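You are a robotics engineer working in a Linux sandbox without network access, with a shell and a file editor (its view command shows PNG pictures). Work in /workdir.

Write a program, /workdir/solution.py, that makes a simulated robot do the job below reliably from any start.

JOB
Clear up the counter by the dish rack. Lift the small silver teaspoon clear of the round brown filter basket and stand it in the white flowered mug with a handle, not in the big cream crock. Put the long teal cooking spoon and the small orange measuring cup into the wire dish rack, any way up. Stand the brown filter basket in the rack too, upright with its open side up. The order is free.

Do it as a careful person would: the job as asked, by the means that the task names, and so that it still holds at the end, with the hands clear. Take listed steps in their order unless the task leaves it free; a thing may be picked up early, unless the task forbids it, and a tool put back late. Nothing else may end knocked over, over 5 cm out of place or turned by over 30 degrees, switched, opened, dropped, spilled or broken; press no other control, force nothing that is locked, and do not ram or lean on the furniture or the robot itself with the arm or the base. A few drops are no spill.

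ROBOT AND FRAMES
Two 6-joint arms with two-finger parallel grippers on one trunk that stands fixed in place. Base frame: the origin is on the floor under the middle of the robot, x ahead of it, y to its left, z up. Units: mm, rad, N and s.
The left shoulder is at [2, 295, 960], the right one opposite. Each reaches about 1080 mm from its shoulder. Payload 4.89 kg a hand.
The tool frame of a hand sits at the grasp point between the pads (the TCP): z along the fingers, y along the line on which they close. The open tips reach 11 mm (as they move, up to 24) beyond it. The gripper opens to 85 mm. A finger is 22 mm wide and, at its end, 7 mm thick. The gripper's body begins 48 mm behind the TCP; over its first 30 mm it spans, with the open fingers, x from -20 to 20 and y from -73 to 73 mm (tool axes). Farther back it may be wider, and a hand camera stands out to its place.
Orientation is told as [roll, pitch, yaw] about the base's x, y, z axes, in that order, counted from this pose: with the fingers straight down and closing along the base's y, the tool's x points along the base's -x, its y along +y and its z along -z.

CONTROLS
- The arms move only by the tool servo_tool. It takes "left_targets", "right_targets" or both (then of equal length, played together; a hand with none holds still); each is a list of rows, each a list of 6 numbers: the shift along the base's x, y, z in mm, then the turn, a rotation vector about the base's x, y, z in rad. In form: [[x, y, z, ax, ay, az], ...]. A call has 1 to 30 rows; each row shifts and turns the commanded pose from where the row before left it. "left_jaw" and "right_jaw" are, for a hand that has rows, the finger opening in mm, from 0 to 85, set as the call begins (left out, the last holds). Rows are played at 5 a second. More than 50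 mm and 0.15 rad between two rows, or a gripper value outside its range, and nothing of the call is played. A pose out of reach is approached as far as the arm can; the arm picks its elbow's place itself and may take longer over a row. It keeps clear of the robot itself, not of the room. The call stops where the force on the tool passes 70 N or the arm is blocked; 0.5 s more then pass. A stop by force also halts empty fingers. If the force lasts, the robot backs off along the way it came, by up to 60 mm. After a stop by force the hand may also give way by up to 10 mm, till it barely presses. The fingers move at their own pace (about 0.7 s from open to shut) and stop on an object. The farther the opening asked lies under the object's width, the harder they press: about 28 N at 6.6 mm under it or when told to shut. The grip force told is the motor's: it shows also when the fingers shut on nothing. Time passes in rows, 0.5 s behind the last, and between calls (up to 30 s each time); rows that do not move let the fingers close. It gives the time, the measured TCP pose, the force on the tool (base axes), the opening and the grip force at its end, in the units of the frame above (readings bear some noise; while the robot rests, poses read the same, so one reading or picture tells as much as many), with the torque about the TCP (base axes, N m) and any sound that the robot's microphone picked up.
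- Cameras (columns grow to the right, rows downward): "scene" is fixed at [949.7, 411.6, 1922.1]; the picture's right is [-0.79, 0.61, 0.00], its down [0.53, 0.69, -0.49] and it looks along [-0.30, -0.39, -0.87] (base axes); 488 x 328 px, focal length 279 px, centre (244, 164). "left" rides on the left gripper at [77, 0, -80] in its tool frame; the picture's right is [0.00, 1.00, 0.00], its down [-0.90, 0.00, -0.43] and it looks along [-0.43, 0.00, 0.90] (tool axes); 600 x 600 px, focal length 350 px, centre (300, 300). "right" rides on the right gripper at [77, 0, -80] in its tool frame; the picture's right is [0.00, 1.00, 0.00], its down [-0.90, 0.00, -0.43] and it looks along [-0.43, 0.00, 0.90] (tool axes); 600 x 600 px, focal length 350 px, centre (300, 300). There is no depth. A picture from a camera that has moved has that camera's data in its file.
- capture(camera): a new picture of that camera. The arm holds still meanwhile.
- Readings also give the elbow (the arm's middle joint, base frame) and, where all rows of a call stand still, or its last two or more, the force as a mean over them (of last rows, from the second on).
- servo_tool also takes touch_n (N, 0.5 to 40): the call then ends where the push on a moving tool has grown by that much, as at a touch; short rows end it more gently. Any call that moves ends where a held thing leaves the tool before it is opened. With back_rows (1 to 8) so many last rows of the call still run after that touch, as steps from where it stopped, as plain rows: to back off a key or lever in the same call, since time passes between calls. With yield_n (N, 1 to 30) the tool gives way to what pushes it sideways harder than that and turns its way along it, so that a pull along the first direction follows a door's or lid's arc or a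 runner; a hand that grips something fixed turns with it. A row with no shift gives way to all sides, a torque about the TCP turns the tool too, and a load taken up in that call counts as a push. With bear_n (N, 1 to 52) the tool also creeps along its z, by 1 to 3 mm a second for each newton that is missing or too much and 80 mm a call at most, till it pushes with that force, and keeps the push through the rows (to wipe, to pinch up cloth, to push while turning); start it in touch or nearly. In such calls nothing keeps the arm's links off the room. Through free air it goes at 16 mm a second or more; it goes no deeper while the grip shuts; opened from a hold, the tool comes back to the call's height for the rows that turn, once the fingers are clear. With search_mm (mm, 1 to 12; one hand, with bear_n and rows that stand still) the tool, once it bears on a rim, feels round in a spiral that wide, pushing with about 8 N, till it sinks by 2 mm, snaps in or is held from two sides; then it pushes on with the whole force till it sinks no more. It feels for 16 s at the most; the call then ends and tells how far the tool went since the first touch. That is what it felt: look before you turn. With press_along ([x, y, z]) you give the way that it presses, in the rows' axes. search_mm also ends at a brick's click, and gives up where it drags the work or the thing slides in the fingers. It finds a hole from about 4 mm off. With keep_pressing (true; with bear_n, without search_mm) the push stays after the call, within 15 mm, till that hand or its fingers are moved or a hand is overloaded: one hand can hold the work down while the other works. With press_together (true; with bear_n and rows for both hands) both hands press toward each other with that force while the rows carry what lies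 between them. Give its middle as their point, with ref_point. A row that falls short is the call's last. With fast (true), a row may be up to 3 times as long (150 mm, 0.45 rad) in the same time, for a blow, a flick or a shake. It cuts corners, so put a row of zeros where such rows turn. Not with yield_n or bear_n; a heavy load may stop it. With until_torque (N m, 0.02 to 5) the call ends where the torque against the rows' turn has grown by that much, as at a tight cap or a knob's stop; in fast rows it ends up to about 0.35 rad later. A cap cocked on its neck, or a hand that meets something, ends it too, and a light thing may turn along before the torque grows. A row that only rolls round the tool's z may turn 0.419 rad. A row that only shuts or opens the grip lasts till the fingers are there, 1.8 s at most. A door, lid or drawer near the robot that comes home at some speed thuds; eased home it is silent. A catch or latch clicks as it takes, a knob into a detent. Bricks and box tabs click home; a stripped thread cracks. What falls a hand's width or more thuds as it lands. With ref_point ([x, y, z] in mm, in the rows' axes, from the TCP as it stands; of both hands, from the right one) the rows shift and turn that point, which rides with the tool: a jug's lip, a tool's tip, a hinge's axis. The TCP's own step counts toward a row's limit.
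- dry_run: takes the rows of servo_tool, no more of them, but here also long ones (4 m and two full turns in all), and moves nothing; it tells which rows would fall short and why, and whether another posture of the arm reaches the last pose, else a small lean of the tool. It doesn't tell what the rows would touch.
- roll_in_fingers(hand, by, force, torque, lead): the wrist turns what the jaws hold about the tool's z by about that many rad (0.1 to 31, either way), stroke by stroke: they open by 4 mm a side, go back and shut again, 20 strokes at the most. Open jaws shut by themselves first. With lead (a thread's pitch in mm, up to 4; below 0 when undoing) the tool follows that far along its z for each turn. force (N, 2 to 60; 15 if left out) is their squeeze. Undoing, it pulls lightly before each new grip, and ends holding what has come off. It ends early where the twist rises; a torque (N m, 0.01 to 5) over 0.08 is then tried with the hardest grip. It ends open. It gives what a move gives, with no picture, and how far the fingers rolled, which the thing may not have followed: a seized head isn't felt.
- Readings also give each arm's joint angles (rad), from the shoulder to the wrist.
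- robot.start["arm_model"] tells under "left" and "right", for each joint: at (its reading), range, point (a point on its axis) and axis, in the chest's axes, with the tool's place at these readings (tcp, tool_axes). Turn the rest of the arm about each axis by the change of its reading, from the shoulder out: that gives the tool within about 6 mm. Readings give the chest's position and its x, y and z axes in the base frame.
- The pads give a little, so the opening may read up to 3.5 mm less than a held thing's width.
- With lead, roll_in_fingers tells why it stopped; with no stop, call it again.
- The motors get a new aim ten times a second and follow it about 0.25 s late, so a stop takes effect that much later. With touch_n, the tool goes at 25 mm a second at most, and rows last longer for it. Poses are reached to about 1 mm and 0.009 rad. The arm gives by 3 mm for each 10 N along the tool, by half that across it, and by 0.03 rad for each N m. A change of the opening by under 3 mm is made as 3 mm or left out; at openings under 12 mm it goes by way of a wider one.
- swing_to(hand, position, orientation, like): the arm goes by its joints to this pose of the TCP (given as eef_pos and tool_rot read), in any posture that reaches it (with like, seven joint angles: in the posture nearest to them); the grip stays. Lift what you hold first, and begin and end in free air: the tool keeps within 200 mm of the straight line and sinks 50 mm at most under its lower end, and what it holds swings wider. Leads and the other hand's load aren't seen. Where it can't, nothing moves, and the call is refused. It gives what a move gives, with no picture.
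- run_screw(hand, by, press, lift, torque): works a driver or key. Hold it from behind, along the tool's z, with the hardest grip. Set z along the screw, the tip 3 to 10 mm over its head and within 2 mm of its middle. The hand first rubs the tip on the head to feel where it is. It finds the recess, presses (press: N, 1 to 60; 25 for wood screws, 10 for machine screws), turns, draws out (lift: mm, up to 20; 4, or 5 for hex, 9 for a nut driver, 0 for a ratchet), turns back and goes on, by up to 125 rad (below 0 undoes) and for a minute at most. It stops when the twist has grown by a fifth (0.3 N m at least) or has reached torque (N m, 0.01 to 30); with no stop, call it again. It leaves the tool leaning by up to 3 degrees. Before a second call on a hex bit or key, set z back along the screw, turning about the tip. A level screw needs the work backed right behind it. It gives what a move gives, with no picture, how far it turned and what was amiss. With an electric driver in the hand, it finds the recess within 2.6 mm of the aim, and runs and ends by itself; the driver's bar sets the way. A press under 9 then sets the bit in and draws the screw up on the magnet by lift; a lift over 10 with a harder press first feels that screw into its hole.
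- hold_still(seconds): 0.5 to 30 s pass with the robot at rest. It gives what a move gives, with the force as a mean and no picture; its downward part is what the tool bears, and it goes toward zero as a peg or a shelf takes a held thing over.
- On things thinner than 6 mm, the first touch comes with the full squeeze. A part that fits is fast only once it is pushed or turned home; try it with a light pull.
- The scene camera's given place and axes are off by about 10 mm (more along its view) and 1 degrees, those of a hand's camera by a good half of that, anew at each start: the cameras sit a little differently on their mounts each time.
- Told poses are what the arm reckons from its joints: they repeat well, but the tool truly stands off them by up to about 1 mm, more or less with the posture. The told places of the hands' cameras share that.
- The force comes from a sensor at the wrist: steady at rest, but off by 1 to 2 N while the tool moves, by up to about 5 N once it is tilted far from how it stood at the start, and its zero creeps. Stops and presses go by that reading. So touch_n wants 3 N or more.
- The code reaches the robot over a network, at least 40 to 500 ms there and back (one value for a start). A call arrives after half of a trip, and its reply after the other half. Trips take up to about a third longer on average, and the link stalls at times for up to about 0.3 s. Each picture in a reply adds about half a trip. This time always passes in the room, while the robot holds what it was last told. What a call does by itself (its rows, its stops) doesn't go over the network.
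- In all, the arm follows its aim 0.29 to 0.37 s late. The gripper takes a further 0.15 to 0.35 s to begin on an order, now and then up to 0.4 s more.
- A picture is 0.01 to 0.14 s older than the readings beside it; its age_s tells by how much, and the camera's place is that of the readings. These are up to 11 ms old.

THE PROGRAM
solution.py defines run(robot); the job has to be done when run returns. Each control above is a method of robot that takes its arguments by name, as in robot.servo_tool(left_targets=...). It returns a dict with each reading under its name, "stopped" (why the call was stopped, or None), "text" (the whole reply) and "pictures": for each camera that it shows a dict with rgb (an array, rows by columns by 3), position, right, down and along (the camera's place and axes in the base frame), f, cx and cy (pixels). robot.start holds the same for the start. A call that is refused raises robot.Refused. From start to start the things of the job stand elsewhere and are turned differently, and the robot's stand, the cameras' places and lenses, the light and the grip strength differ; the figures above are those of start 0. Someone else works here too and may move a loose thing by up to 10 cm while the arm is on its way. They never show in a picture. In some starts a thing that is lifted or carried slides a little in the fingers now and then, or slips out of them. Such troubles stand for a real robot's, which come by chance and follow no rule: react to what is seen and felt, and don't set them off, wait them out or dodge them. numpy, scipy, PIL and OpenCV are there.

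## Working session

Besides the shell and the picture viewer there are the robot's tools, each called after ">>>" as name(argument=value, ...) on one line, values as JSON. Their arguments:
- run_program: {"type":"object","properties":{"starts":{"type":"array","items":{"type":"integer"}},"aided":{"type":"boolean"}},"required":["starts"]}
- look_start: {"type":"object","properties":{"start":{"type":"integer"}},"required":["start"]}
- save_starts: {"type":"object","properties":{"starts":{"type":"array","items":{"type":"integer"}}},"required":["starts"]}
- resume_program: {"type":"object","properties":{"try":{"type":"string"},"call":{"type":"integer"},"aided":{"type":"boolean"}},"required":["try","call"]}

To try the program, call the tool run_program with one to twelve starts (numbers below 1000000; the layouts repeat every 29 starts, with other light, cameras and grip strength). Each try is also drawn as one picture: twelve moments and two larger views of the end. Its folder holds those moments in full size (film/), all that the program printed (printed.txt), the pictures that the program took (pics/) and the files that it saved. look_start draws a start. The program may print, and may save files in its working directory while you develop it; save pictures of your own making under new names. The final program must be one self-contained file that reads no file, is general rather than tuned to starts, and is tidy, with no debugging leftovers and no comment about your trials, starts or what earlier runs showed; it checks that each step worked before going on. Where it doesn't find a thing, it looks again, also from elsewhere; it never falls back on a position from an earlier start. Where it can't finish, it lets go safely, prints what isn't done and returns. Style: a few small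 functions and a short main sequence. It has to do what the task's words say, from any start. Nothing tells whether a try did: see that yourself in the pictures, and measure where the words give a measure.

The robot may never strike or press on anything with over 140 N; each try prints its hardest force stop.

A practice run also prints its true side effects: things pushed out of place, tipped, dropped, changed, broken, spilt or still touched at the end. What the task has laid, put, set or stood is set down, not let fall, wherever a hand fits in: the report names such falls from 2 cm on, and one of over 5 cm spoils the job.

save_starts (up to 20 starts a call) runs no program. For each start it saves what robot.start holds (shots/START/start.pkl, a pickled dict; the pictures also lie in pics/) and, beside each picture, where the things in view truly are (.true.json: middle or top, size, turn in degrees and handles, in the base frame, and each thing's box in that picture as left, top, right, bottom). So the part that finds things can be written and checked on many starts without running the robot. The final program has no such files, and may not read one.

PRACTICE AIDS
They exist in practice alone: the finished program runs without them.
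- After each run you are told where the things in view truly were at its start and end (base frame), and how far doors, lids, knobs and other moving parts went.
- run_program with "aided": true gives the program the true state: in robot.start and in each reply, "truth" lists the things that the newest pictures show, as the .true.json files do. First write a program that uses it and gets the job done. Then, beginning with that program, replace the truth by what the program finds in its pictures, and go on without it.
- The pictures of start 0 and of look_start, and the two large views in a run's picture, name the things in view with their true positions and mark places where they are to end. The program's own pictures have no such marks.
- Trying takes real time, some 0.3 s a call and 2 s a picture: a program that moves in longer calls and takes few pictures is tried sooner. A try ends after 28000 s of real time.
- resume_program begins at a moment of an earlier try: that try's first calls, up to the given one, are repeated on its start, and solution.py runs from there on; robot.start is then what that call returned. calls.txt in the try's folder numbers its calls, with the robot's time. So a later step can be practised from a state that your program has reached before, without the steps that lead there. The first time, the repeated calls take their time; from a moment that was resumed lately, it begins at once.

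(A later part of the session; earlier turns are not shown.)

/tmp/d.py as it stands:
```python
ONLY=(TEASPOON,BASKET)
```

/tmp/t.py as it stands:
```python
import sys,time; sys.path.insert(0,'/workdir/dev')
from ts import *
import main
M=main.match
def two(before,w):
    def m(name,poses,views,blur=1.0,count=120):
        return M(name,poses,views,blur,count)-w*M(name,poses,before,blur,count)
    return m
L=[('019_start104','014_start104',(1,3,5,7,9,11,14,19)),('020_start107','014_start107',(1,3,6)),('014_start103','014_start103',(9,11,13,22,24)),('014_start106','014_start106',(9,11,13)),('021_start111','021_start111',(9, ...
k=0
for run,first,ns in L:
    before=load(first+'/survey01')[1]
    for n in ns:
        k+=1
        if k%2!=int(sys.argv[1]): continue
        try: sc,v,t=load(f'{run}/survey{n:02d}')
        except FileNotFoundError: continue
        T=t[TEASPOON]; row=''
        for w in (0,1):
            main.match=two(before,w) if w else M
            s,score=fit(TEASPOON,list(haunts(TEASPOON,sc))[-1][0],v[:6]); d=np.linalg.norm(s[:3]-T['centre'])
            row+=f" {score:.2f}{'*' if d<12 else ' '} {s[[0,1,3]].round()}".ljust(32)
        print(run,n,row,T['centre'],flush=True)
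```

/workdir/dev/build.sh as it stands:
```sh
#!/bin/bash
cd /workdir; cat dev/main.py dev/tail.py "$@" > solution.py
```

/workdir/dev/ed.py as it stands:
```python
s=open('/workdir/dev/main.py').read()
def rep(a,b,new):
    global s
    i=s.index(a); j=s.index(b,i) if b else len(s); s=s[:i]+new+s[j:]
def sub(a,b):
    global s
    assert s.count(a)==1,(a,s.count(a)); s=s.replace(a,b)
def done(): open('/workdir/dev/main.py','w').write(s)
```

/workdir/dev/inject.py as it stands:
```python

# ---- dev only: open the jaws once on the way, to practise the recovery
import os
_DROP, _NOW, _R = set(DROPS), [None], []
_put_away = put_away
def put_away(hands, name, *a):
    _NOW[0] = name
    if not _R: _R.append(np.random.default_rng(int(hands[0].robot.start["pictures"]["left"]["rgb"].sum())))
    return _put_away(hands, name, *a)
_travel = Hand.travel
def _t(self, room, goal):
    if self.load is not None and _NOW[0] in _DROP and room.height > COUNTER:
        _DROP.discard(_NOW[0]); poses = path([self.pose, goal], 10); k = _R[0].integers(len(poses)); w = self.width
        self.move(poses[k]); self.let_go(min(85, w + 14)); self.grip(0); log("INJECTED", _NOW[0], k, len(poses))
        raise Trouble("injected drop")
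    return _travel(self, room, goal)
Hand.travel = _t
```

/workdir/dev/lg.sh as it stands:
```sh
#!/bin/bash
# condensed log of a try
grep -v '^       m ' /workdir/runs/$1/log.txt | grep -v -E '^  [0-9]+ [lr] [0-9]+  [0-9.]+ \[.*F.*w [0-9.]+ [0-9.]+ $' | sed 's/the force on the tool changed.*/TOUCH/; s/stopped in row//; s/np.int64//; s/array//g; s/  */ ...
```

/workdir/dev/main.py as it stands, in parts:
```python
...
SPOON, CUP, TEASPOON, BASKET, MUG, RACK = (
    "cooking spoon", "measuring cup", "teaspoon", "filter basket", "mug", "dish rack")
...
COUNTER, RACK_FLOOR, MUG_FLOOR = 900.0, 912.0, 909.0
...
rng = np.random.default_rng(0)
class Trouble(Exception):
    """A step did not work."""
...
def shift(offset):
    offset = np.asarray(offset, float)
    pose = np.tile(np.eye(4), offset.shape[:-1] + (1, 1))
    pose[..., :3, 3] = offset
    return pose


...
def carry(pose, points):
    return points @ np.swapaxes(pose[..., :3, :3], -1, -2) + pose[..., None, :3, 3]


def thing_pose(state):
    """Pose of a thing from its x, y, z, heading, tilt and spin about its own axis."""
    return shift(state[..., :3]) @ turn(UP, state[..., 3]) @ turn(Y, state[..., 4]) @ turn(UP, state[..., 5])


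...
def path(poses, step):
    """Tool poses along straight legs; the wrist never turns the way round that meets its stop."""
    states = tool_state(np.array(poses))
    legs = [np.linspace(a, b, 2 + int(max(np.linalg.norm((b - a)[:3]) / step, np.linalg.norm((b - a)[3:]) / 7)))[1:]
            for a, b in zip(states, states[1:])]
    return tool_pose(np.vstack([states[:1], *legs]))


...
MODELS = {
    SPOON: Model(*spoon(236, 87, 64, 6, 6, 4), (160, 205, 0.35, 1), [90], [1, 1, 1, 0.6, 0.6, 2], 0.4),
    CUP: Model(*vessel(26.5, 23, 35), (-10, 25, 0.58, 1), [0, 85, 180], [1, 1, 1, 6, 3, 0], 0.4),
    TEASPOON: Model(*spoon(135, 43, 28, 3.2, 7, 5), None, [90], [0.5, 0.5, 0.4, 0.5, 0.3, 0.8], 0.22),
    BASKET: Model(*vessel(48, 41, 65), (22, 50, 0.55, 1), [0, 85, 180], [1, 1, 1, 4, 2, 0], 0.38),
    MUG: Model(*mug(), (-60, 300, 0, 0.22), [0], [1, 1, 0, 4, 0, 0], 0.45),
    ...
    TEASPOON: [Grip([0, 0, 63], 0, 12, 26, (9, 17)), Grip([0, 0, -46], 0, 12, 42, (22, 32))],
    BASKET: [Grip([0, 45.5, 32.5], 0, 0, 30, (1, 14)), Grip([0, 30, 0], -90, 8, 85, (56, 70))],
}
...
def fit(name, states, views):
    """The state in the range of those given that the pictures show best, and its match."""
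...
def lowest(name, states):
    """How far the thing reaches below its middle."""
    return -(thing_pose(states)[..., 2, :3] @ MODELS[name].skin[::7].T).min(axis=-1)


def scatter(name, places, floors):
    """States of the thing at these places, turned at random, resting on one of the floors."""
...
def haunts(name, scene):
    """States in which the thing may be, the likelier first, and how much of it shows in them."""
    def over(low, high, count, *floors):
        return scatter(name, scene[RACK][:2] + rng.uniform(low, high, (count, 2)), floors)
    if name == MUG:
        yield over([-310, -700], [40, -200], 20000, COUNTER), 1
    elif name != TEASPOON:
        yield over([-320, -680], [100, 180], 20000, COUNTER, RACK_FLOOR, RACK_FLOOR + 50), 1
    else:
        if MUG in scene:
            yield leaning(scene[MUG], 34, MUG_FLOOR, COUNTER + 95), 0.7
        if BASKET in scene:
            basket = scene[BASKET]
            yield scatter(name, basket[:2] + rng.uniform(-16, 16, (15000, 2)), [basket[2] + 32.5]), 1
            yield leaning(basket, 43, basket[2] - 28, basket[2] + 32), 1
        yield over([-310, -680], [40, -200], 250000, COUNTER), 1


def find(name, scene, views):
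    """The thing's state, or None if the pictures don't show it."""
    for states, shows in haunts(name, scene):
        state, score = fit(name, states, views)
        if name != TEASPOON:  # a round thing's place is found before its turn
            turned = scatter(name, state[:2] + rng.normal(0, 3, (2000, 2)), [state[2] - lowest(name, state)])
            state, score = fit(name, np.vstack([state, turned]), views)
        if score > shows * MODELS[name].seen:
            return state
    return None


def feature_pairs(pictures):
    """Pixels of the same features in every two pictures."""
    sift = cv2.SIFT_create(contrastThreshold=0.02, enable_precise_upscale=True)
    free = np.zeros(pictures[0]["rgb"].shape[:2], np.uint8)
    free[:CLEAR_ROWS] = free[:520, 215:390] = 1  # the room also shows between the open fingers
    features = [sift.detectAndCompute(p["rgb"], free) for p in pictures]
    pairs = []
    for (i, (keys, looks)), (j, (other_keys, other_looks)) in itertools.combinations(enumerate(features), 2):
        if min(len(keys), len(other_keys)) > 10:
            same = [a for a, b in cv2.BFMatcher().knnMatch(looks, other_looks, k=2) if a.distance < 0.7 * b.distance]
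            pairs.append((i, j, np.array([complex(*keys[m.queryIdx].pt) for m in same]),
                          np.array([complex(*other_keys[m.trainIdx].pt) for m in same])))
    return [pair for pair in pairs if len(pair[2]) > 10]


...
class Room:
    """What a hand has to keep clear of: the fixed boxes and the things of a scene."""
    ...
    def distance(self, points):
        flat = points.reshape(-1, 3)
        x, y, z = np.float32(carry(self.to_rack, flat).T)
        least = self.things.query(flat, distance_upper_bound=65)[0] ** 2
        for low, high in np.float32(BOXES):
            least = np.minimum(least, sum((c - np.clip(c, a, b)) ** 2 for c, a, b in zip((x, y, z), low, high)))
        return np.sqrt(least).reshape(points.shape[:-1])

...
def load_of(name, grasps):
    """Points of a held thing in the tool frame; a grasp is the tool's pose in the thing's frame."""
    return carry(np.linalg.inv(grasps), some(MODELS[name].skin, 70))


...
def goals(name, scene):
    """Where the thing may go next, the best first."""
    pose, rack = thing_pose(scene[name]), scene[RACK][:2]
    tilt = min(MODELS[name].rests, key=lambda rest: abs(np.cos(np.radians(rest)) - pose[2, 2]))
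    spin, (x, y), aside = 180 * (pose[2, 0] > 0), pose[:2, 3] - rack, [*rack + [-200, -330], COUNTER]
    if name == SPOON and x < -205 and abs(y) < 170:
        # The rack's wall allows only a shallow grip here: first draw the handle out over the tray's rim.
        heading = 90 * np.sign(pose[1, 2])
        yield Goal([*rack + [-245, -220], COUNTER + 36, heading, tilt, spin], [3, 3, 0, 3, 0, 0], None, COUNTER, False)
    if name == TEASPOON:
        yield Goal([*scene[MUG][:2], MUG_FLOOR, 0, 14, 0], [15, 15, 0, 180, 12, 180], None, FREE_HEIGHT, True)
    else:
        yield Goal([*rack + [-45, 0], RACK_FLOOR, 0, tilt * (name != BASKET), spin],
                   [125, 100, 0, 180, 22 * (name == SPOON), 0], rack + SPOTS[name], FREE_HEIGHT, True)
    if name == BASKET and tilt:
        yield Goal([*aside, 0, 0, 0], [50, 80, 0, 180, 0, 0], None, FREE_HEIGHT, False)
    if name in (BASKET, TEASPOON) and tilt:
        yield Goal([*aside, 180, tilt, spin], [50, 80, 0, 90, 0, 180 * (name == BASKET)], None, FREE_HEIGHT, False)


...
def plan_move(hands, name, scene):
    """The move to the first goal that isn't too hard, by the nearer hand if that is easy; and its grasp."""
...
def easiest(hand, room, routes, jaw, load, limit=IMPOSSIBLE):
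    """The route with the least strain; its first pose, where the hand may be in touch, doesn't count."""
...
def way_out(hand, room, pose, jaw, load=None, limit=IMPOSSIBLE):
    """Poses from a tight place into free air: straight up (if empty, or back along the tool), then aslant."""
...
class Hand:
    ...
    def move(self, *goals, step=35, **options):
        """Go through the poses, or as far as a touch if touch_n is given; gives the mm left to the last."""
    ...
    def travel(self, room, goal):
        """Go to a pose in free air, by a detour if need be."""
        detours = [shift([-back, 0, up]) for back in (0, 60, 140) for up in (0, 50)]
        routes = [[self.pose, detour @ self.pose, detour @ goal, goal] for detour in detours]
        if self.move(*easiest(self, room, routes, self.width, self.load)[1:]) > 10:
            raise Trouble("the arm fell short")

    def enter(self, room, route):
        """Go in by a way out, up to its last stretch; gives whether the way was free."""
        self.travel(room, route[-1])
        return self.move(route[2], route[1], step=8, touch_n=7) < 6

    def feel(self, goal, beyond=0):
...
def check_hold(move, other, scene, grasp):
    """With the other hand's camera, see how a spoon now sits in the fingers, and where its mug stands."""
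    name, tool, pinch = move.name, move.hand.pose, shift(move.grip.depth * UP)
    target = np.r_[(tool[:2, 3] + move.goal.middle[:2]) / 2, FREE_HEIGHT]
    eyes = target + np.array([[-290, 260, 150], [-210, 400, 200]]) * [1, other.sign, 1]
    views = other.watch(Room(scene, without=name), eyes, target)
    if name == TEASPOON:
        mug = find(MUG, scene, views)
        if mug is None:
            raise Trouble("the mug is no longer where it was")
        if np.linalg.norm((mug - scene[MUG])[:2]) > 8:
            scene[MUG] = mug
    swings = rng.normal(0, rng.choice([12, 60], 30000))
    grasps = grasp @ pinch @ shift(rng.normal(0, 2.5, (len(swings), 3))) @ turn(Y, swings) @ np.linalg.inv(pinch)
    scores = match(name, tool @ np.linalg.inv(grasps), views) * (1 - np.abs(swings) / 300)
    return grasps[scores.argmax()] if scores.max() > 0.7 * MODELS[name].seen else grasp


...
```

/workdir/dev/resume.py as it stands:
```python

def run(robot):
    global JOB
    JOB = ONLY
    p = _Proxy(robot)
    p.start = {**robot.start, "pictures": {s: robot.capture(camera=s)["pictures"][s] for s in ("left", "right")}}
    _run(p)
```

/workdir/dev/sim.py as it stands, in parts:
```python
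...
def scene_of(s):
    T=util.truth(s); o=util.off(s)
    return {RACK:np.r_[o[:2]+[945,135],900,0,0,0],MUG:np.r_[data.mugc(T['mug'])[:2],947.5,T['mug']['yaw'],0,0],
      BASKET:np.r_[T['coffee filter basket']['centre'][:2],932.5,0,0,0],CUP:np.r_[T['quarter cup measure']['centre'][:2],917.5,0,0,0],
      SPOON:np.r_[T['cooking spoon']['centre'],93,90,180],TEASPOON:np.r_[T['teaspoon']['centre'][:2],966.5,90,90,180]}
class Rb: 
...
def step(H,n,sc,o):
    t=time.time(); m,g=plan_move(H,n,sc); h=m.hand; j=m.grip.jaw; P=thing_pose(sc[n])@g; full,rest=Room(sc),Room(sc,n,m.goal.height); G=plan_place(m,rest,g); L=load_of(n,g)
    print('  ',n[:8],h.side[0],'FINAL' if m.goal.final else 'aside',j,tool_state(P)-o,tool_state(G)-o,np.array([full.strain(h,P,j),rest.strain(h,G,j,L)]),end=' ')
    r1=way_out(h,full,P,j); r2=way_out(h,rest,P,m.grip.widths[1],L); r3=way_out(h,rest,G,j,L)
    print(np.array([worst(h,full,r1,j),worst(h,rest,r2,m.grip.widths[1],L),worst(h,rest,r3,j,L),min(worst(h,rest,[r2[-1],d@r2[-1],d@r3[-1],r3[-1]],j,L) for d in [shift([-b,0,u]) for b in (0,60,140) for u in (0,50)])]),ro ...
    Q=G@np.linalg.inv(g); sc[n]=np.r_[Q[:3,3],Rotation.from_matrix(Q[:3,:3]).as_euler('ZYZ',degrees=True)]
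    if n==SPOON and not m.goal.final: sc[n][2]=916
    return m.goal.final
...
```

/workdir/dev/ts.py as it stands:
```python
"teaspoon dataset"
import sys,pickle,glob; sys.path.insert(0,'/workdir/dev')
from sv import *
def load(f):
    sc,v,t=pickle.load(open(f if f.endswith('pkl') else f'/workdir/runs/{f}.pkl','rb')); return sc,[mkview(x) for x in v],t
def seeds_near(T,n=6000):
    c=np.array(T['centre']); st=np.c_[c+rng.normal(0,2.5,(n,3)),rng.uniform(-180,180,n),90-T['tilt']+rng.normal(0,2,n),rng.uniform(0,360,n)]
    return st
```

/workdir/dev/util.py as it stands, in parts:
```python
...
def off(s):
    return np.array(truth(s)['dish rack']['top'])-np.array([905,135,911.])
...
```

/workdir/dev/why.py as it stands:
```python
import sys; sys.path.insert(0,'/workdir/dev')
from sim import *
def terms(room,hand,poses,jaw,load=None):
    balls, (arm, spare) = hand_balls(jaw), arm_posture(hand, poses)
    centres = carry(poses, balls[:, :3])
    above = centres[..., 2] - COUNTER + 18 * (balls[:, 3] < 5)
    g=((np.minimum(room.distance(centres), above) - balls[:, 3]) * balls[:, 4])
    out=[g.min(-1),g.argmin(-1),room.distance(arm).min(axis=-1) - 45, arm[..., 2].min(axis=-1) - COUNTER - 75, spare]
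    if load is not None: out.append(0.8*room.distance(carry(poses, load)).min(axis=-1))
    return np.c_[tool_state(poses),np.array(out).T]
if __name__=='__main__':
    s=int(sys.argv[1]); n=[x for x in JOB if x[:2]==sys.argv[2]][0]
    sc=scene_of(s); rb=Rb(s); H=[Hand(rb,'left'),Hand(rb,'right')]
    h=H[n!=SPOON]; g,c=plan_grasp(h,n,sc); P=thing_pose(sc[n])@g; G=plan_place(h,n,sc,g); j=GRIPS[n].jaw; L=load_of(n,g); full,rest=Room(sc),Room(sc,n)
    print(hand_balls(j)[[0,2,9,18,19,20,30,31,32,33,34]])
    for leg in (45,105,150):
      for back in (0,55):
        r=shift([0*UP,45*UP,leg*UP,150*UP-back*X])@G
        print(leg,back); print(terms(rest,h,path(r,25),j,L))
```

```bash
cd /workdir; sed -i 's/yield over(\[-310, -680\], \[40, -200\], 250000, COUNTER), 1/yield over([-285, -660], [-15, -200], 250000, COUNTER), 0.7/' dev/main.py; sed -i 's/for w in (0,1):/for w in (0,):/' /tmp/t.py; sed -i "s/('021_start111','021_start111',(9,)),('021_start113','021_start113',(9,))/*[(f'021_start{i}',f'021_start{i}',(1,10,13)) for i in range(110,116)]/" /tmp/t.py; (python3 /tmp/t.py 0 > /tmp/s1.txt 2>&1 & python3 /tmp/t.py 1 > /tmp/s2.txt 2>&1; wait); sort -k1,1 -k2n /tmp/s1.txt /tmp/s2.txt
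```

```text
014_start103 9  0.11  [ 873. -321.  101.]       [810.0, -191.0, 969.0]
014_start103 11  0.20* [ 751. -209.   71.]       [751.0, -205.0, 903.0]
014_start103 13  0.31* [ 751. -206.   69.]       [751.0, -205.0, 903.0]
014_start103 22  0.09  [ 810. -194. -117.]       [645.0, -404.0, 969.0]
014_start103 24  0.08  [ 780. -430.   92.]       [645.0, -404.0, 969.0]
014_start106 9  0.10  [ 966. -475.   90.]       [910.0, -142.0, 969.0]
014_start106 11  0.15* [ 924. -200.   21.]       [924.0, -199.0, 904.0]
014_start106 13  0.28* [ 924. -200.   21.]       [924.0, -199.0, 904.0]
019_start104 1  0.09  [ 818. -175.  -93.]       [880.0, -192.0, 947.0]
019_start104 3  0.23* [ 716. -297.  -89.]       [716.0, -297.0, 903.0]
019_start104 5  0.23* [ 715. -303.  -90.]       [716.0, -303.0, 903.0]
019_start104 7  0.23* [ 760. -335. -154.]       [758.0, -335.0, 904.0]
019_start104 9  0.25* [ 793. -372. -160.]       [791.0, -372.0, 904.0]
019_start104 11  0.27* [ 793. -372. -159.]       [791.0, -372.0, 904.0]
019_start104 14  0.26* [ 690. -352.  164.]       [690.0, -350.0, 903.0]
019_start104 19  0.07  [ 729. -175.  -93.]       [699.0, -456.0, 965.0]
020_start107 1  0.31* [ 879. -190.    4.]       [882.0, -193.0, 904.0]
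020_start107 3  0.27* [ 730. -217.  -90.]       [733.0, -220.0, 904.0]
020_start107 6  0.11  [ 911. -232.   96.]       [699.0, -352.0, 964.0]
021_start110 1  0.12  [ 915. -168.  -89.]       [860.0, -92.0, 969.0]
021_start110 13  0.11  [ 912. -175.   95.]       [792.0, -357.0, 965.0]
021_start111 1  0.09  [ 868. -260.  100.]       [810.0, -141.0, 969.0]
021_start111 13  0.08  [ 675. -123.  -97.]       [677.0, -402.0, 967.0]
021_start112 1  0.11  [ 923. -211.   99.]       [860.0, -92.0, 969.0]
021_start112 13  0.12  [920.  -5. 170.]          [694.0, -298.0, 967.0]
021_start113 1  0.10  [ 865. -216.  -90.]       [810.0, -141.0, 969.0]
021_start113 13  0.08  [ 721. -517. -101.]       [625.0, -386.0, 965.0]
021_start114 1  0.10  [ 872. -274.   95.]       [810.0, -141.0, 969.0]
021_start114 13  0.08  [ 864. -234.  102.]       [801.0, -429.0, 964.0]
021_start115 1  0.11  [ 870. -263.  102.]       [810.0, -141.0, 969.0]
021_start115 13  0.12  [ 636. -360. -115.]       [664.0, -403.0, 963.0]
```

```bash
cd /workdir; cat > /tmp/e.py <<'E'
import sys; sys.path.insert(0,'/workdir/dev')
import ed; from ed import *
sub("250000, COUNTER), 0.7","250000, COUNTER), 0.65")
rep("def find(name, scene, views):","def feature_pairs",'''def find(name, scene, views):
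    """The thing's state, or None if the pictures don't show it."""
    best, surest = None, 1
    for states, shows in haunts(name, scene):
        state, score = fit(name, states, views)
        if name != TEASPOON:  # a round thing's place is found before its turn
            turned = scatter(name, state[:2] + rng.normal(0, 3, (2000, 2)), [state[2] - lowest(name, state)])
            state, score = fit(name, np.vstack([state, turned]), views)
        if score / (shows * MODELS[name].seen) > surest:
            best, surest = state, score / (shows * MODELS[name].seen)
        if surest > 1.3:
            break
    return best


''')
sub("[3, 3, 0, 3, 0, 0], None, COUNTER, False)","[3, 3, 0, 3, 0, 0], None, 0, False)")
sub("shift(rng.normal(0, 2.5, (len(swings), 3)))","shift(rng.normal(0, [3, 0, 3], (len(swings), 3)))")
sub('''        """Go to a pose in free air, by a detour if need be."""''','''        """Go to a pose in free air, by a detour if need be; gives the mm left to it."""''')
sub('''        if self.move(*easiest(self, room, routes, self.width, self.load)[1:]) > 10:
            raise Trouble("the arm fell short")
''','''        return self.move(*easiest(self, room, routes, self.width, self.load)[1:])
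''')
sub('''        self.travel(room, route[-1])
        return self.move(route[2], route[1], step=8, touch_n=7) < 6
''','''        return self.travel(room, route[-1]) < 10 and self.move(route[2], route[1], step=8, touch_n=7) < 6
''')
done()
E
python3 /tmp/e.py; sed -i 's/room.height > COUNTER/room.height > 0/' dev/inject.py
cat > dev/moved.py <<'E'
import sys,warnings; warnings.simplefilter('ignore'); sys.path.insert(0,'/workdir/dev')
from sim import *
R=np.random.default_rng(int(sys.argv[1])); who={'cup':CUP,'basket':BASKET,'mug':MUG,'teal':SPOON,'both':BASKET}[sys.argv[2]]
for k in range(int(sys.argv[3])):
    s=int(R.integers(29)); sc=scene_of(s); rb=Rb(s); H=[Hand(rb,'left'),Hand(rb,'right')]; o=np.r_[util.off(s),0,0,0]
    if who!=CUP: sc[CUP]=np.r_[sc[RACK][:2]+[-35,-10],930,0,0,0]
    if who not in (CUP,SPOON): sc[SPOON]=np.r_[sc[RACK][:2]+[-50,70],919,180,90,180]
    tsp=sc.pop(TEASPOON)
    while True:
        a=R.uniform(0,7); d=R.uniform(50,100)*np.r_[np.cos(a),np.sin(a),0,0,0,0]; st=sc[who]+d; P=carry(thing_pose(st),MODELS[who].skin)
        if Room(sc,who).distance(P).min()>(0.5 if who==SPOON else 5) and P[:,0].min()>sc[RACK][0]-320 and (who==SPOON or st[1]<sc[RACK][1]-184): break
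    sc[who]=st
    if sys.argv[2]!='basket': sc[TEASPOON]=tsp+d*(sys.argv[2]=='both')
    n=TEASPOON if sys.argv[2] in('mug','both') else who
    print(s,o[:2],who,(st-o)[:2],end='')
    try:
        for j in range(3):
            if step(H,n,sc,o): break
    except Trouble as e: print('   TROUBLE',e)
    sys.stdout.flush()
E
(timeout 560 python3 dev/moved.py 1 cup 26 > /tmp/s1.txt 2>&1 & timeout 560 python3 dev/moved.py 2 basket 26 > /tmp/s2.txt 2>&1; wait); cat /tmp/s1.txt /tmp/s2.txt | sed -E 's/  */ /g; s/\.//g; s/measurin |filter b |measuring|filter //g; s/FINAL [0-9]+//'
```

```text
13 [ 0 -50]  cup [ 761 -147] r  [ 756 -145 929 -8 -26 -18] [910 121 941 13 -24 29] [0 0] [0 0 0 0] 15
14 [ 0 50]  cup [ 775 -181] r  [ 767 -181 928 0 -39 0] [901 121 940 21 -33 33] [0 0] [0 0 0 0] 13
25 [ 0 50]  cup [ 888 -348] r  [ 881 -344 928 -20 -34 -31] [901 120 940 21 -33 33] [0 0] [0 0 0 0] 15
12 [0 0]  cup [ 712 -256] r  [ 705 -255 928 -8 -32 -14] [909 120 940 18 -28 33] [0 0] [0 0 0 0] 13
25 [ 0 50]  cup [ 772 -354] r  [ 774 -345 927 -43 9 -101] [897 120 939 25 -36 35] [0 0] [4 0 0 0] 15
21 [ 0 -50]  cup [ 715 -237] r  [ 710 -235 929 -10 -25 -22] [910 122 941 11 -25 25] [0 0] [0 0 0 0] 13
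3 [0 0]  cup [ 716 -148] r  [ 710 -147 928 -9 -32 -15] [909 120 940 18 -28 32] [0 0] [0 0 0 0] 14
13 [ 0 -50]  cup [ 717 -106] r  [ 712 -103 929 -11 -25 -23] [910 122 941 11 -25 24] [0 0] [0 0 0 0] 12
0 [0 0]  cup [ 741 -134] r  [ 734 -133 928 -7 -33 -11] [909 120 940 19 -27 35] [0 0] [0 0 0 0] 13
21 [ 0 -50]  cup [ 695 -264] r  [ 690 -262 929 -9 -25 -20] [910 122 941 12 -24 26] [0 0] [0 0 0 0] 12
26 [-50 0]  cup [ 769 -112] r  [ 763 -111 929 -5 -23 -12] [911 121 941 14 -19 35] [0 0] [0 0 0 0] 12
8 [-50 0]  cup [ 728 -144] r  [ 722 -143 929 -6 -23 -14] [911 121 941 13 -20 33] [0 0] [0 0 0 0] 13
25 [ 0 50]  cup [ 900 -280] r  [ 893 -280 928 0 -37 0] [894 120 940 23 -29 38] [3 0] [0 0 0 0] 15
13 [ 0 -50]  cup [ 784 -193] r  [ 778 -191 929 -9 -26 -19] [910 122 941 12 -24 27] [0 0] [0 0 0 0] 12
23 [ 0 50]  cup [ 773 -207] r  [ 766 -204 928 -11 -37 -16] [901 120 940 21 -33 33] [0 0] [0 0 0 0] 13
7 [0 0]  cup [ 657 -276] r  [ 651 -273 928 -12 -31 -21] [909 121 940 15 -30 26] [0 0] [ 0 28 0 23] 11
1 [-50 0]  cup [ 796 -182] r  [ 791 -182 929 0 -24 0] [911 122 941 14 -19 38] [0 0] [ 0 52 0 0] 13
4 [ 0 -50]  cup [ 699 -252] r  [ 693 -249 929 -10 -25 -21] [910 122 941 12 -25 26] [0 0] [0 0 0 0] 13
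16 [-50 -50]  cup [ 663 -119] r  [ 659 -119 930 -2 -18 -8] [912 123 942 10 -15 34] [0 0] [ 0 21 0 16] 14
23 [ 0 50]  cup [ 793 -204] r  [ 785 -204 928 -0 -39 -0] [900 121 940 21 -33 33] [0 0] [0 0 0 0] 15
24 [-50 0]  cup [ 662 -152] r  [ 657 -151 929 -4 -23 -10] [911 121 941 14 -19 36] [0 0] [ 0 22 0 18] 15
25 [ 0 50]  cup [ 908 -311] r  [ 900 -308 928 -13 -38 -19] [900 120 940 22 -33 33] [0 0] [0 0 0 0] 17
7 [0 0]  cup [ 795 -266] r  [ 788 -265 928 -6 -33 -11] [909 120 940 20 -27 36] [0 0] [0 0 0 0] 12
20 [ 0 50]  cup [722 -84] r  [717 -90 928 28 -27 46] [901 121 940 21 -33 33] [0 0] [0 5 0 0] 12
24 [-50 0]  cup [ 776 -116] r  [ 772 -115 929 -7 -23 -17] [911 122 941 12 -21 30] [0 0] [0 6 0 0] 11
23 [ 0 50]  cup [ 786 -163] r  [ 778 -162 928 -3 -39 -4] [901 121 940 21 -33 33] [0 0] [ 0 47 0 0] 11
24 [-50 0] basket [ 882 -195] r  [ 848 -166 965 19 -16 50] [814 120 977 6 -25 13] [0 0] [0 0 0 0] 10
7 [0 0] basket [ 851 -218] r  [ 825 -180 965 9 -13 35] [806 115 977 7 -14 26] [0 0] [0 0 0 0] 12
7 [0 0] basket [ 777 -131] r  [752 -92 965 9 -14 33] [807 115 977 7 -16 24] [0 0] [0 0 0 0] 14
4 [ 0 -50] basket [ 780 -125] r  [752 -89 965 6 -8 38] [803 114 977 5 -9 29] [0 0] [0 0 0 0] 13
27 [-50 0] basket [ 865 -209] r  [ 832 -178 965 9 -9 46] [804 115 977 6 -11 29] [0 0] [0 0 0 0] 8
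28 [-50 0] basket [ 774 -180] r  [ 745 -145 965 5 -6 40] [802 113 977 4 -6 31] [0 0] [0 0 0 0] 9
25 [ 0 50] basket [ 776 -153] r  [ 758 -112 965 12 -26 24] [818 119 977 5 -28 11] [0 0] [0 0 0 0] 9
22 [-50 0] basket [ 900 -102] r  [879 -62 965 15 -28 28] [824 122 977 0 -32 1] [0 0] [0 6 0 0] 8
27 [-50 0] basket [ 787 -118] r  [760 -82 965 5 -6 37] [804 114 977 4 -7 29] [0 0] [0 0 0 0] 9
5 [ 0 50] basket [ 811 -219] r  [ 790 -178 965 13 -26 26] [818 120 977 5 -28 11] [0 0] [0 0 0 0] 14
6 [ 0 50] basket [ 869 -206] r  [ 853 -164 965 10 -26 21] [817 119 977 5 -28 11] [0 0] [0 0 0 0] 12
12 [0 0] basket [ 807 -170] r  [ 782 -132 965 10 -15 34] [807 115 977 8 -16 25] [0 0] [0 0 0 0] 14
7 [0 0] basket [ 765 -145] r  [ 744 -105 965 7 -15 27] [806 115 977 7 -15 26] [0 0] [0 0 0 0] 13
2 [ 0 50] basket [ 903 -196] r  [ 874 -160 965 23 -29 38] [828 120 977 -2 -37 -4] [0 2] [0 5 0 0] 12
10 [0 0] basket [ 834 -189] r  [ 810 -151 965 9 -14 32] [808 116 977 7 -16 23] [0 0] [0 0 0 0] 12
5 [ 0 50] basket [ 782 -162] r  [ 763 -121 965 12 -26 25] [818 120 977 5 -28 10] [0 0] [0 0 0 0] 14
18 [-50 0] basket [ 808 -202] r  [ 780 -167 965 5 -6 38] [803 113 977 4 -6 30] [0 0] [0 0 0 0] 10
14 [ 0 50] basket [ 770 -179] r  [ 759 -134 965 6 -27 13] [816 118 977 6 -27 12] [0 0] [0 0 0 0] 12
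15 [ 0 50] basket [ 869 -217] r  [ 851 -176 965 12 -29 23] [821 120 977 4 -31 7] [0 0] [0 0 0 0] 14
6 [ 0 50] basket [ 898 -103] r  [876 -63 965 15 -27 29] [820 121 977 4 -30 7] [0 0] [0 4 0 0] 13
14 [ 0 50] basket [ 794 -139] r  [782 -95 965 8 -27 16] [818 119 977 5 -28 10] [0 0] [0 0 0 0] 13
28 [-50 0] basket [796 -98] r  [764 -66 965 6 -6 45] [804 114 977 4 -7 30] [0 0] [ 0 19 0 0] 10
18 [-50 0] basket [ 795 -136] r  [ 764 -103 965 5 -5 43] [802 113 977 4 -6 32] [0 0] [0 0 0 0] 11
0 [0 0] basket [ 834 -199] r  [ 809 -161 965 10 -14 34] [807 116 977 7 -16 24] [0 0] [0 0 0 0] 17
19 [50 0] basket [ 908 -117] r  [882 -80 965 22 -31 35] [827 120 977 -2 -38 -3] [0 5] [ 0 23 0 0] 15
26 [-50 0] basket [ 894 -181] r  [ 861 -149 965 24 -24 45] [828 120 977 -2 -34 -3] [0 0] [0 0 0 0] 10
```

```bash
cd /workdir; (timeout 560 python3 dev/moved.py 3 mug 22 > /tmp/s1.txt 2>&1 & (timeout 250 python3 dev/moved.py 4 both 10; timeout 300 python3 dev/moved.py 5 teal 10) > /tmp/s2.txt 2>&1; wait); cat /tmp/s1.txt /tmp/s2.txt | sed -E 's/  */ /g; s/\.//g; s/teaspoon |cooking |filter //g; s/FINAL [0-9]+//'
```

```text
23 [ 0 50] mug [ 767 -312] r  [857 -77 978 -2 -12 90] [ 786 -309 1035 -10 -69 -5] [0 0] [ 0 12 0 0] 15
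2 [ 0 50] mug [ 730 -391] r  [857 -78 978 -2 -12 90] [ 748 -386 1035 0 -70 3] [0 0] [ 0 12 0 0] 14
9 [ 50 -50] mug [ 789 -395] r  [857 -77 978 -2 -13 90] [ 805 -386 1035 7 -70 10] [0 0] [ 0 12 0 0] 15
12 [0 0] mug [ 814 -390] r  [858 -77 978 -7 -9 89] [ 832 -392 1036 -18 -63 -14] [0 0] [ 0 12 0 0] 12
13 [ 0 -50] mug [ 754 -470] r  [859 -77 978 -8 -7 89] [ 772 -475 1036 -21 -60 -18] [0 0] [ 0 12 0 0] 14
11 [50 0] mug [ 795 -389] r  [857 -78 978 -1 -16 90] [ 810 -379 1035 15 -70 17] [0 0] [ 0 12 0 0] 13
9 [ 50 -50] mug [ 856 -446] r  [857 -77 978 -6 -14 89] [ 857 -462 1038 -34 -62 -35] [0 0] [ 0 12 0 0] 14
18 [-50 0] mug [ 773 -356] r  [859 -75 978 -16 -7 89] [ 792 -355 1038 -9 -56 -7] [0 0] [ 0 12 0 0] 13
1 [-50 0] mug [ 720 -454] r  [859 -75 978 -16 -7 89] [ 740 -454 1038 -5 -56 -4] [0 0] [ 0 12 0 0] 12
25 [ 0 50] mug [ 709 -384] r  [857 -77 978 -3 -12 90] [ 726 -379 1035 2 -70 5] [0 0] [ 0 12 0 0] 13
7 [0 0] mug [ 721 -401] r  [858 -77 978 -7 -9 89] [ 740 -400 1036 -11 -64 -7] [0 0] [ 0 12 0 0] 12
20 [ 0 50] mug [ 701 -487] r  [857 -78 978 -2 -12 90] [ 719 -488 1035 -28 -64 -20] [0 0] [ 0 12 0 0] 13
26 [-50 0] mug [ 721 -424] r  [859 -75 978 -16 -7 89] [ 740 -425 1038 -9 -56 -8] [0 0] [ 0 12 0 0] 13
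6 [ 0 50] mug [ 827 -438] r  [857 -78 978 -3 -12 90] [ 845 -442 1035 -30 -63 -23] [0 0] [ 0 12 0 0] 12
11 [50 0] mug [ 802 -438] r  [857 -78 978 -1 -16 90] [ 819 -433 1035 -16 -70 -8] [0 0] [ 0 12 0 0] 13
2 [ 0 50] mug [ 707 -359] r  [857 -78 978 -2 -12 90] [ 725 -359 1035 -17 -68 -11] [0 0] [ 0 12 0 0] 13
6 [ 0 50] mug [ 731 -278] r  [857 -78 978 -3 -12 90] [ 749 -274 1035 -8 -69 -3] [0 0] [ 0 12 0 0] 12
20 [ 0 50] mug [ 682 -318] r  [857 -77 978 -3 -12 90] [ 702 -315 1035 -10 -68 -4] [0 1] [ 0 12 1 0] 13
11 [50 0] mug [ 711 -470] r  [857 -78 978 -1 -16 90] [ 730 -469 1035 -24 -67 -15] [0 0] [ 0 12 0 0] 12
11 [50 0] mug [ 762 -332] r  [857 -78 978 -1 -16 90] [ 780 -326 1035 -5 -71 0] [0 0] [ 0 12 0 0] 14
5 [ 0 50] mug [ 773 -421] r  [857 -78 978 -3 -12 90] [ 789 -413 1035 12 -69 13] [0 0] [ 0 12 0 0] 14
21 [ 0 -50] mug [ 779 -234] r  [859 -75 978 -13 -7 89] [ 797 -232 1037 -3 -59 -1] [0 0] [ 0 12 0 0] 15
21 [ 0 -50] basket [ 771 -182] r  [ 771 -117 978 -14 0 90] [ 785 -325 1038 3 -59 3] [0 0] [ 0 12 0 0] 14
27 [-50 0] basket [781 -96] r  [781 -36 978 7 -0 90] [ 848 -453 1030 -61 -43 -55] [0 6] [ 0 12 4 0] 13
16 [-50 -50] basket [ 771 -129] r  [771 -66 978 -4 -0 90] [ 699 -362 1035 12 -65 11] [0 2] [ 0 12 2 0] 15
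5 [ 0 50] basket [ 881 -235] TROUBLE no hand can get at it
6 [ 0 50] basket [ 789 -163] r  [ 789 -101 978 -5 -0 90] [ 792 -362 1036 -5 -67 -4] [0 0] [ 0 12 0 0] 12
19 [50 0] basket [ 838 -235] r  [ 836 -173 978 -4 -12 90] [ 803 -370 1036 2 -68 4] [0 0] [ 0 12 0 0] 12
15 [ 0 50] basket [ 780 -165] r  [ 780 -102 978 -5 -0 90] [ 815 -334 1036 -8 -67 -7] [0 0] [ 0 12 0 0] 14
16 [-50 -50] basket [ 800 -152] r  [800 -86 978 -15 0 90] [ 700 -364 1037 4 -56 4] [0 2] [ 0 12 2 0] 13
23 [ 0 50] basket [ 898 -186] TROUBLE no hand can get at it
19 [50 0] spoon [690 169] l aside 21 [688 153 922 1 -15 -87] [ 699 -101 947 1 -15 -87] [0 0] [ 0 14 0 6] 11
 l  [701 -98 927 -12 -6 -88] [903 209 923 6 -12 -1] [0 0] [ 0 19 0 0] 11
23 [ 0 50] spoon [691 148] l aside 21 [689 132 922 1 -16 -87] [700 -97 947 1 -16 -87] [0 0] [ 0 12 0 7] 12
 l  [703 -97 927 0 0 93] [880 202 923 0 -0 -7] [0 0] [ 0 19 0 0] 10
9 [ 50 -50] spoon [696 179] l aside 21 [694 164 921 1 -19 -87] [700 -98 946 1 -19 -87] [0 0] [ 0 14 0 25] 9
 l  [703 -95 927 -15 -1 -87] [903 204 923 2 -15 7] [0 1] [ 0 19 1 0] 9
27 [-50 0] spoon [700 157] l aside 21 [696 142 921 1 -21 -87] [ 698 -101 946 1 -21 -87] [0 0] [ 0 28 0 6] 10
 l  [ 702 -101 927 -0 -0 -87] [910 202 923 0 -0 7] [0 0] [ 0 19 0 0] 9
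7 [0 0] spoon [699 177] l aside 21 [696 162 921 1 -21 -87] [699 -99 946 1 -21 -87] [0 0] [ 0 25 0 7] 9
 l  [702 -99 927 -0 0 93] [880 202 923 0 -0 -7] [0 0] [ 0 19 0 0] 8
1 [-50 0] spoon [686 149] l aside 21 [684 134 922 1 -13 -87] [700 -97 947 1 -13 -87] [0 0] [ 0 21 0 3] 9
 l  [702 -97 927 -0 -0 -87] [910 202 923 0 -0 7] [0 0] [ 0 19 0 0] 8
14 [ 0 50] spoon [700 168] l aside 21 [697 153 921 1 -21 -87] [700 -99 946 1 -21 -87] [0 0] [ 0 29 0 6] 9
 l  [704 -99 927 0 0 93] [880 202 923 -0 -0 -7] [0 0] [ 0 19 0 0] 8
5 [ 0 50] spoon [693 150] l aside 21 [691 135 922 1 -17 -87] [ 699 -101 947 1 -17 -87] [0 0] [ 0 7 0 11] 9
 l  [ 702 -101 927 0 0 93] [880 202 923 -0 -0 -7] [0 0] [ 0 19 0 0] 8
14 [ 0 50] spoon [694 160] l aside 21 [692 145 921 1 -18 -87] [ 699 -101 946 1 -18 -87] [0 0] [ 0 6 0 14] 9
 l  [ 702 -100 927 0 0 93] [880 202 923 -0 -0 -7] [0 0] [ 0 19 0 0] 8
15 [ 0 50] spoon [683 181] l aside 21 [682 166 922 1 -11 -87] [ 699 -103 947 1 -11 -87] [0 0] [ 0 23 0 4] 8
 l  [ 701 -103 927 0 0 93] [880 202 923 -0 -0 -7] [0 0] [ 0 19 0 0] 9
```

```bash
cd /workdir; dev/lg.sh 013_start10 | grep -n -E "survey #|filter basket|TROUBLE|left the" | cut -c1-150 | tail -22; tail -2 runs/013_start10/calls.txt; grep -n "left the tool" runs/013_start10/log.txt | cut -c1-120
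```

```text
72: filter basket [ 861.8 -140. 933.3 156.5 1.3 180. ] 0.61 true [860.0, -140.0, 933.0] yaw 180.0 tilt 0
74:plan_grasp ('right', 'filter basket', 51, ([ 834.5, -102.8, 964.8, 9.1, -14.6, 36. ])) t 6.9
83: 139 r 9 374.1 [ 752.1 116.6 1114. 6. -16.3 23.2] F [0.3, -0.6, -0.5] w 0.0 29.9 9 (right hand): the held thing left the tool; the comma
84:set_down TROUBLE it slipped out of the fingers
85:survey #10 6 views
91: filter basket [ 816.4 94.2 949.1 -156.1 101.8 180. ] 0.46 true [815.0, 88.0, 957.0] yaw 125.0 tilt 85 t 15.3
92:plan_grasp ('left', 'filter basket', 563, ([767.2, 114.2, 966.6, 44.6, -22.3, 19.4])) t 6.8
93:plan_grasp ('right', 'filter basket', 659, ([767.5, 112.5, 969. , 48.5, -23.4, 18. ])) t 6.5
94:survey #11 6 views
100: filter basket [ 821.5 87.5 954.9 -160.3 98.8 180. ] 0.45 true [815.0, 88.0, 957.0] yaw 125.0 tilt 85 t 13.2
101:plan_grasp ('left', 'filter basket', 532, ([776.7, 101.2, 985.4, 58.6, -15.2, 11.9])) t 5.6
102:plan_grasp ('right', 'filter basket', 668, ([776.6, 101.3, 985.3, 58.9, -19.6, 10. ])) t 5.6
103:survey #12 6 views
109: filter basket [ 816.7 94.7 949.1 -156.4 102.2 180. ] 0.46 true [815.0, 88.0, 957.0] yaw 125.0 tilt 85 t 13.4
110:plan_grasp ('left', 'filter basket', 575, ([767.5, 115.3, 965.8, 43.7, -22.8, 19.4])) t 6.4
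111:plan_grasp ('right', 'filter basket', 670, ([767.7, 113. , 968.8, 48.7, -24. , 17.7])) t 6.2
112:survey #13 6 views
118: filter basket [ 816.7 94. 949.4 -156.2 102.1 180. ] 0.45 true [815.0, 88.0, 957.0] yaw 125.0 tilt 85 t 15.3
119:plan_grasp ('left', 'filter basket', 574, ([767.5, 113.9, 966.8, 44.9, -22.6, 19.3])) t 7.0
120:plan_grasp ('right', 'filter basket', 674, ([767.7, 112.5, 968.8, 48.1, -23.4, 18.2])) t 6.5
121:survey #14 6 views
127: filter basket [ 816.3 94.2 950. -155.7 101.5 180. ] 0.45 true [815.0, 88.0, 957.0] yaw 125.0 tilt 85 t 13.6
209 584.6 s capture
210 587.5 s servo_tool
212:  139 r 9  374.1 [ 752.1  116.6 1114.     6.   -16.3   23.2] F [0.3, -0.6, -0.5] w 0.0 29.9 stopped in row 9 (right 
```

```bash
cd /workdir; sed -i 's/Grip(\[0, 45.5, 32.5\], 0, 0, 30, (1, 14))/Grip([0, 45, 27], 0, 0, 30, (1, 14))/' dev/main.py; N=fi python3 dev/sim.py 0 11 16 2>&1 | grep -v Gimbal | sed 's/  */ /g'; echo 'ONLY=(BASKET,)' > /tmp/d.py; dev/build.sh /tmp/d.py dev/resume.py; sed -n 139,142p runs/013_start10/calls.txt
```

```text
0 [0. 0.]
 filter b r FINAL 30 [ 826. -110. 960. 13. -11. 49.] [808. 118. 972. 6. -16. 21.] [0. 0.] [ 0. 87. 0. 0.] 7
11 [50. 0.]
 filter b r FINAL 30 [ 825. -111. 960. 25. -21. 50.] [824. 119. 972. 3. -33. 4.] [0. 1.] [ 0. 87. 0. 0.] 8
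16 [-50. -50.]
 filter b r FINAL 30 [ 828. -109. 960. 8. -8. 46.] [804. 115. 972. 5. -10. 29.] [0. 0.] [ 0. 87. 0. 0.] 7
139 374.1 s servo_tool
140 378.2 s servo_tool
141 381.0 s servo_tool
142 381.1 s capture
```

>>> resume_program(try="runs/013_start10", call=140, aided=true)

```text
start 10: the program ran to its end; ended at 631 s after 98 calls; force stops 0; side effects: none; picture: runs/022_start10/film.png
truly, at the start (base frame, mm): teaspoon middle [860.0, -142.0, 969.0], turned 180.0 degrees; mug middle [766.0, -444.0, 948.0], turned 22.0 degrees; cooking spoon middle [695.0, 97.0, 911.0], turned -177.0 degrees; dish rack top [905.0, 135.0, 911.0], turned 180.0 degrees; coffee filter basket middle [860.0, -140.0, 933.0], turned 180.0 degrees; quarter cup measure middle [664.0, -284.0, 918.0], turned 153.0 degrees
truly, at the end (base frame, mm): teaspoon middle [766.0, -453.0, 965.0], turned 70.0 degrees; mug middle [766.0, -444.0, 948.0], turned 22.0 degrees; cooking spoon middle [896.0, 218.0, 919.0], turned -95.0 degrees; dish rack top [905.0, 135.0, 911.0], turned 180.0 degrees; coffee filter basket middle [825.0, 79.0, 945.0], turned 173.0 degrees; quarter cup measure middle [914.0, 124.0, 930.0], turned 131.0 degrees
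truly, parts that move: glass cupboard left door turns from 0 (shut) to 95 (open) degrees: 0 at the start, 0 to 0 on the way, 0 at the end; towel drawer slides from 0 (shut) to 402 (open) mm: -0 at the start, -0 to -0 on the way, -0 at the end; gadget drawer slides from 0 (shut) to 402 (open) mm: 0 at the start, 0 to 0 on the way, 0 at the end
done
```

```bash
cd /workdir; dev/lg.sh 022_start10 | grep -v -E "^ (dish rack|mug|measuring cup|cooking spoon|teaspoon) " | cut -c1-150; python3 - <<'E'
import sys,warnings; warnings.simplefilter('ignore'); sys.path.insert(0,'/workdir/dev')
from why import *
sc=scene_of(0); del sc[TEASPOON]; del sc[CUP]; rb=Rb(0); H=[Hand(rb,'left'),Hand(rb,'right')]
m,g=plan_move(H,BASKET,sc); rest=Room(sc,BASKET); L=load_of(BASKET,g); P=thing_pose(sc[BASKET])@g
r=way_out(m.hand,rest,P,14,L); print(terms(rest,m.hand,path(r,20),14,L))
E
```

```text
fit_mount (([ 1. , -6.6, -10.2, 0.8, -0.1, -0.4]), (2621)) t 3.0
find_rack [944. 134. 900. -0.2 0. 0. ] t 5.1
fit_mount (([-4.7, -1.4, 11.3, -0.3, -0. , -0.1]), (1069)) t 1.6
survey #1 6 views
 filter basket [818.6 90.3 955.9 21.4 83.1 180. ] 0.54 true [815.0, 88.0, 957.0] yaw 125.0 tilt 85
plan_grasp ('left', 'filter basket', True, 30, np.float64(inf), ([832.4, 136.6, 935.3, -36.7, 20. , 8.7])) t 6.8
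plan_grasp ('right', 'filter basket', True, 30, np.float64(inf), ([ 827.7, 131.4, 987.3, 39.7, 6. , -157.2])) t 7.0
plan_grasp ('left', 'filter basket', True, 85, np.float64(inf), ([825.2, 65.4, 980.6, 7.5, -4.5, 111.7])) t 6.7
plan_grasp ('right', 'filter basket', True, 85, np.float64(inf), ([824.7, 65.7, 983.2, 22. , 1.5, -67.3])) t 6.3
plan_grasp ('left', 'filter basket', False, 30, np.float64(inf), ([832.4, 136.6, 935.3, -36.6, 20.1, 8.7])) t 5.7
plan_grasp ('right', 'filter basket', False, 30, np.float64(inf), ([ 827.9, 130.7, 988.1, 40.7, 7.5, -156.8])) t 5.8
plan_grasp ('left', 'filter basket', False, 85, np.float64(inf), ([829. , 61.2, 963.8, 8.3, -4.1, 111.8])) t 5.7
plan_grasp ('right', 'filter basket', False, 85, np.float64(inf), ([829.6, 59.9, 963.5, 18.1, -0.1, 112.4])) t 5.5
plan_grasp ('left', 'filter basket', False, 30, np.float64(inf), ([832.4, 136.6, 935.4, -36.6, 20.1, 8.7])) t 5.9
plan_grasp ('right', 'filter basket', False, 30, np.float64(inf), ([827.2, 133.7, 984.2, 36.5, 0.6, 21.6])) t 6.0
plan_grasp ('left', 'filter basket', False, 85, np.float64(6.0), ([826.1, 64. , 977.7, 7.3, -4.6, -68.3])) t 5.5
 41 l 1 {'left_jaw': 85} 473.7 [ 480.4 309.4 1229.7 -0.1 -10. -0.1] F [-0.4, 0.7, 0.2] w 85.2 0.2 
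 43 l 7 {'touch_n': 7} 480.3 [ 825.3 64.9 1022.7 7.1 -4.8 -68.2] F [-0.4, 0.3, 1.0] w 85.2 0.1 
saved close 2
look_closely (([ 0.1, -0.4, -0.3]), ' true [815.0, 88.0, 957.0] yaw 125.0 tilt 85') t 0.4
 45 l 23 {'touch_n': 4} 486.2 [826.4 62.4 980. 7.5 -4.4 -68.2] F [-0.4, 0.7, 0.4] w 85.2 0.1 
 47 l 1 {'left_jaw': 0} 489.3 [826.1 62.4 977.8 7.4 -4.4 -68.3] F [0.6, 0.4, 3.0] w 66.0 41.6 
pick_up [-0.5 1.1 -0.6] t 0.5
plan_place [ 722.7 -117. 970.7 4.9 -7.2 -0.3] t 1.4
 50 l 15 {'touch_n': 7} 502.3 [ 723.3 -117. 1015.6 4.8 -7.4 -0.5] F [-0.1, 1.2, -1.0] w 65.6 40.0 
 51 l 30 {'touch_n': 4} 507.7 [ 723.3 -117.3 973.2 4.8 -7. -0.5] F [-0.9, 0.4, 1.0] w 65.6 39.8 24 (left hand): TOUCH
 52 l 1 {'left_jaw': 85} 509.1 [ 723.3 -117.3 973.2 4.8 -7. -0.5] F [-0.6, 0.6, 0.7] w 85.2 0.1 
set_down True t 1.4
survey #3 6 views
 filter basket [ 697.9 -112.6 945.8 90.8 84.6 180. ] 0.64 true [696.0, -115.0, 945.0] yaw -171.0 tilt 85 t 20.0
plan_grasp ('right', 'filter basket', True, 30, np.float64(62.0), ([655.8, -84.7, 931.6, -54.3, -13.8, 77.6])) t 6.1
 69 r 1 {'right_jaw': 30} 563.4 [ 480.3 -310.1 1230.2 0.1 -9.9 0.1] F [0.5, 0.5, 0.0] w 30.0 0.0 
 71 r 18 {'touch_n': 7} 573.6 [646.2 -48.4 956. -54.2 -14.1 77.6] F [-0.2, -0.5, 0.6] w 30.0 0.2 
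saved close 4
look_closely (([-0. , 0.1, -0.8]), ' true [696.0, -115.0, 945.0] yaw -171.0 tilt 85') t 0.4
 73 r 23 {'touch_n': 4} 579.5 [655.4 -85.7 930.7 -54.4 -13.2 77.5] F [1.2, -0.5, -0.1] w 30.0 0.0 
 75 r 1 {'right_jaw': 0} 582.0 [656.3 -84.1 935.1 -54.7 -14.2 77.2] F [1.8, 0.6, 11.4] w 6.8 41.8 
pick_up [3.2 0.5 0.8] t 0.6
plan_place [822.4 119.5 972.3 -0.5 -30.8 -0.6] t 1.9
 78 r 16 {'touch_n': 7} 597.2 [ 823. 120.5 1016.5 -0.6 -31.1 -0.7] F [0.3, 0.3, -1.3] w 7.2 42.2 
 79 r 30 {'touch_n': 4} 602.3 [822.1 120.8 978.5 -1.2 -30.9 -0.6] F [0.0, 0.0, -0.6] w 7.2 41.5 22 (right hand): TOUCH
 80 r 1 {'right_jaw': 30} 603.6 [822.1 120.7 978.6 -0.5 -30.8 -0.7] F [0.3, 0.1, -0.4] w 30.0 0.0 
set_down True t 2.0
survey #5 6 views
 filter basket [825.4 81.2 944.9 87.3 -2. 180. ] 0.51 true [825.0, 79.0, 945.0] yaw 173.0 tilt 0 t 18.9
[[ 836. -102.  960.    9.  -14.   32.   48.   36.  104.  183.   64.   41.]
 [ 836. -102.  974.    9.  -14.   32.   43.   35.  104.  198.   64.   42.]
 [ 836. -102.  990.    9.  -14.   32.   37.   33.  103.  213.   64.   45.]
 [ 836. -102. 1004.    9.  -14.   32.   25.   33.   95.  228.   64.   48.]
 [ 836. -102. 1004.    9.  -14.   32.   25.   33.   95.  228.   64.   48.]
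 [ 829. -102. 1021.    9.  -14.   32.   20.   33.   92.  245.   64.   54.]
 [ 823. -102. 1038.    9.  -14.   32.   23.   33.   92.  261.   64.   63.]
 [ 816. -102. 1054.    9.  -14.   32.   29.   33.   94.  278.   64.   67.]
 [ 809. -102. 1071.    9.  -14.   32.   36.   33.   99.  294.   64.   60.]
 [ 802. -102. 1088.    9.  -14.   32.   43.   33.  105.  311.   64.   47.]
 [ 795. -102. 1104.    9.  -14.   32.   50.   33.  112.  328.   64.   35.]
 [ 788. -102. 1121.    9.  -14.   32.   57.   33.  119.  344.   64.   27.]
 [ 781. -102. 1138.    9.  -14.   32.   52.   33.  126.  354.   64.   24.]]
```

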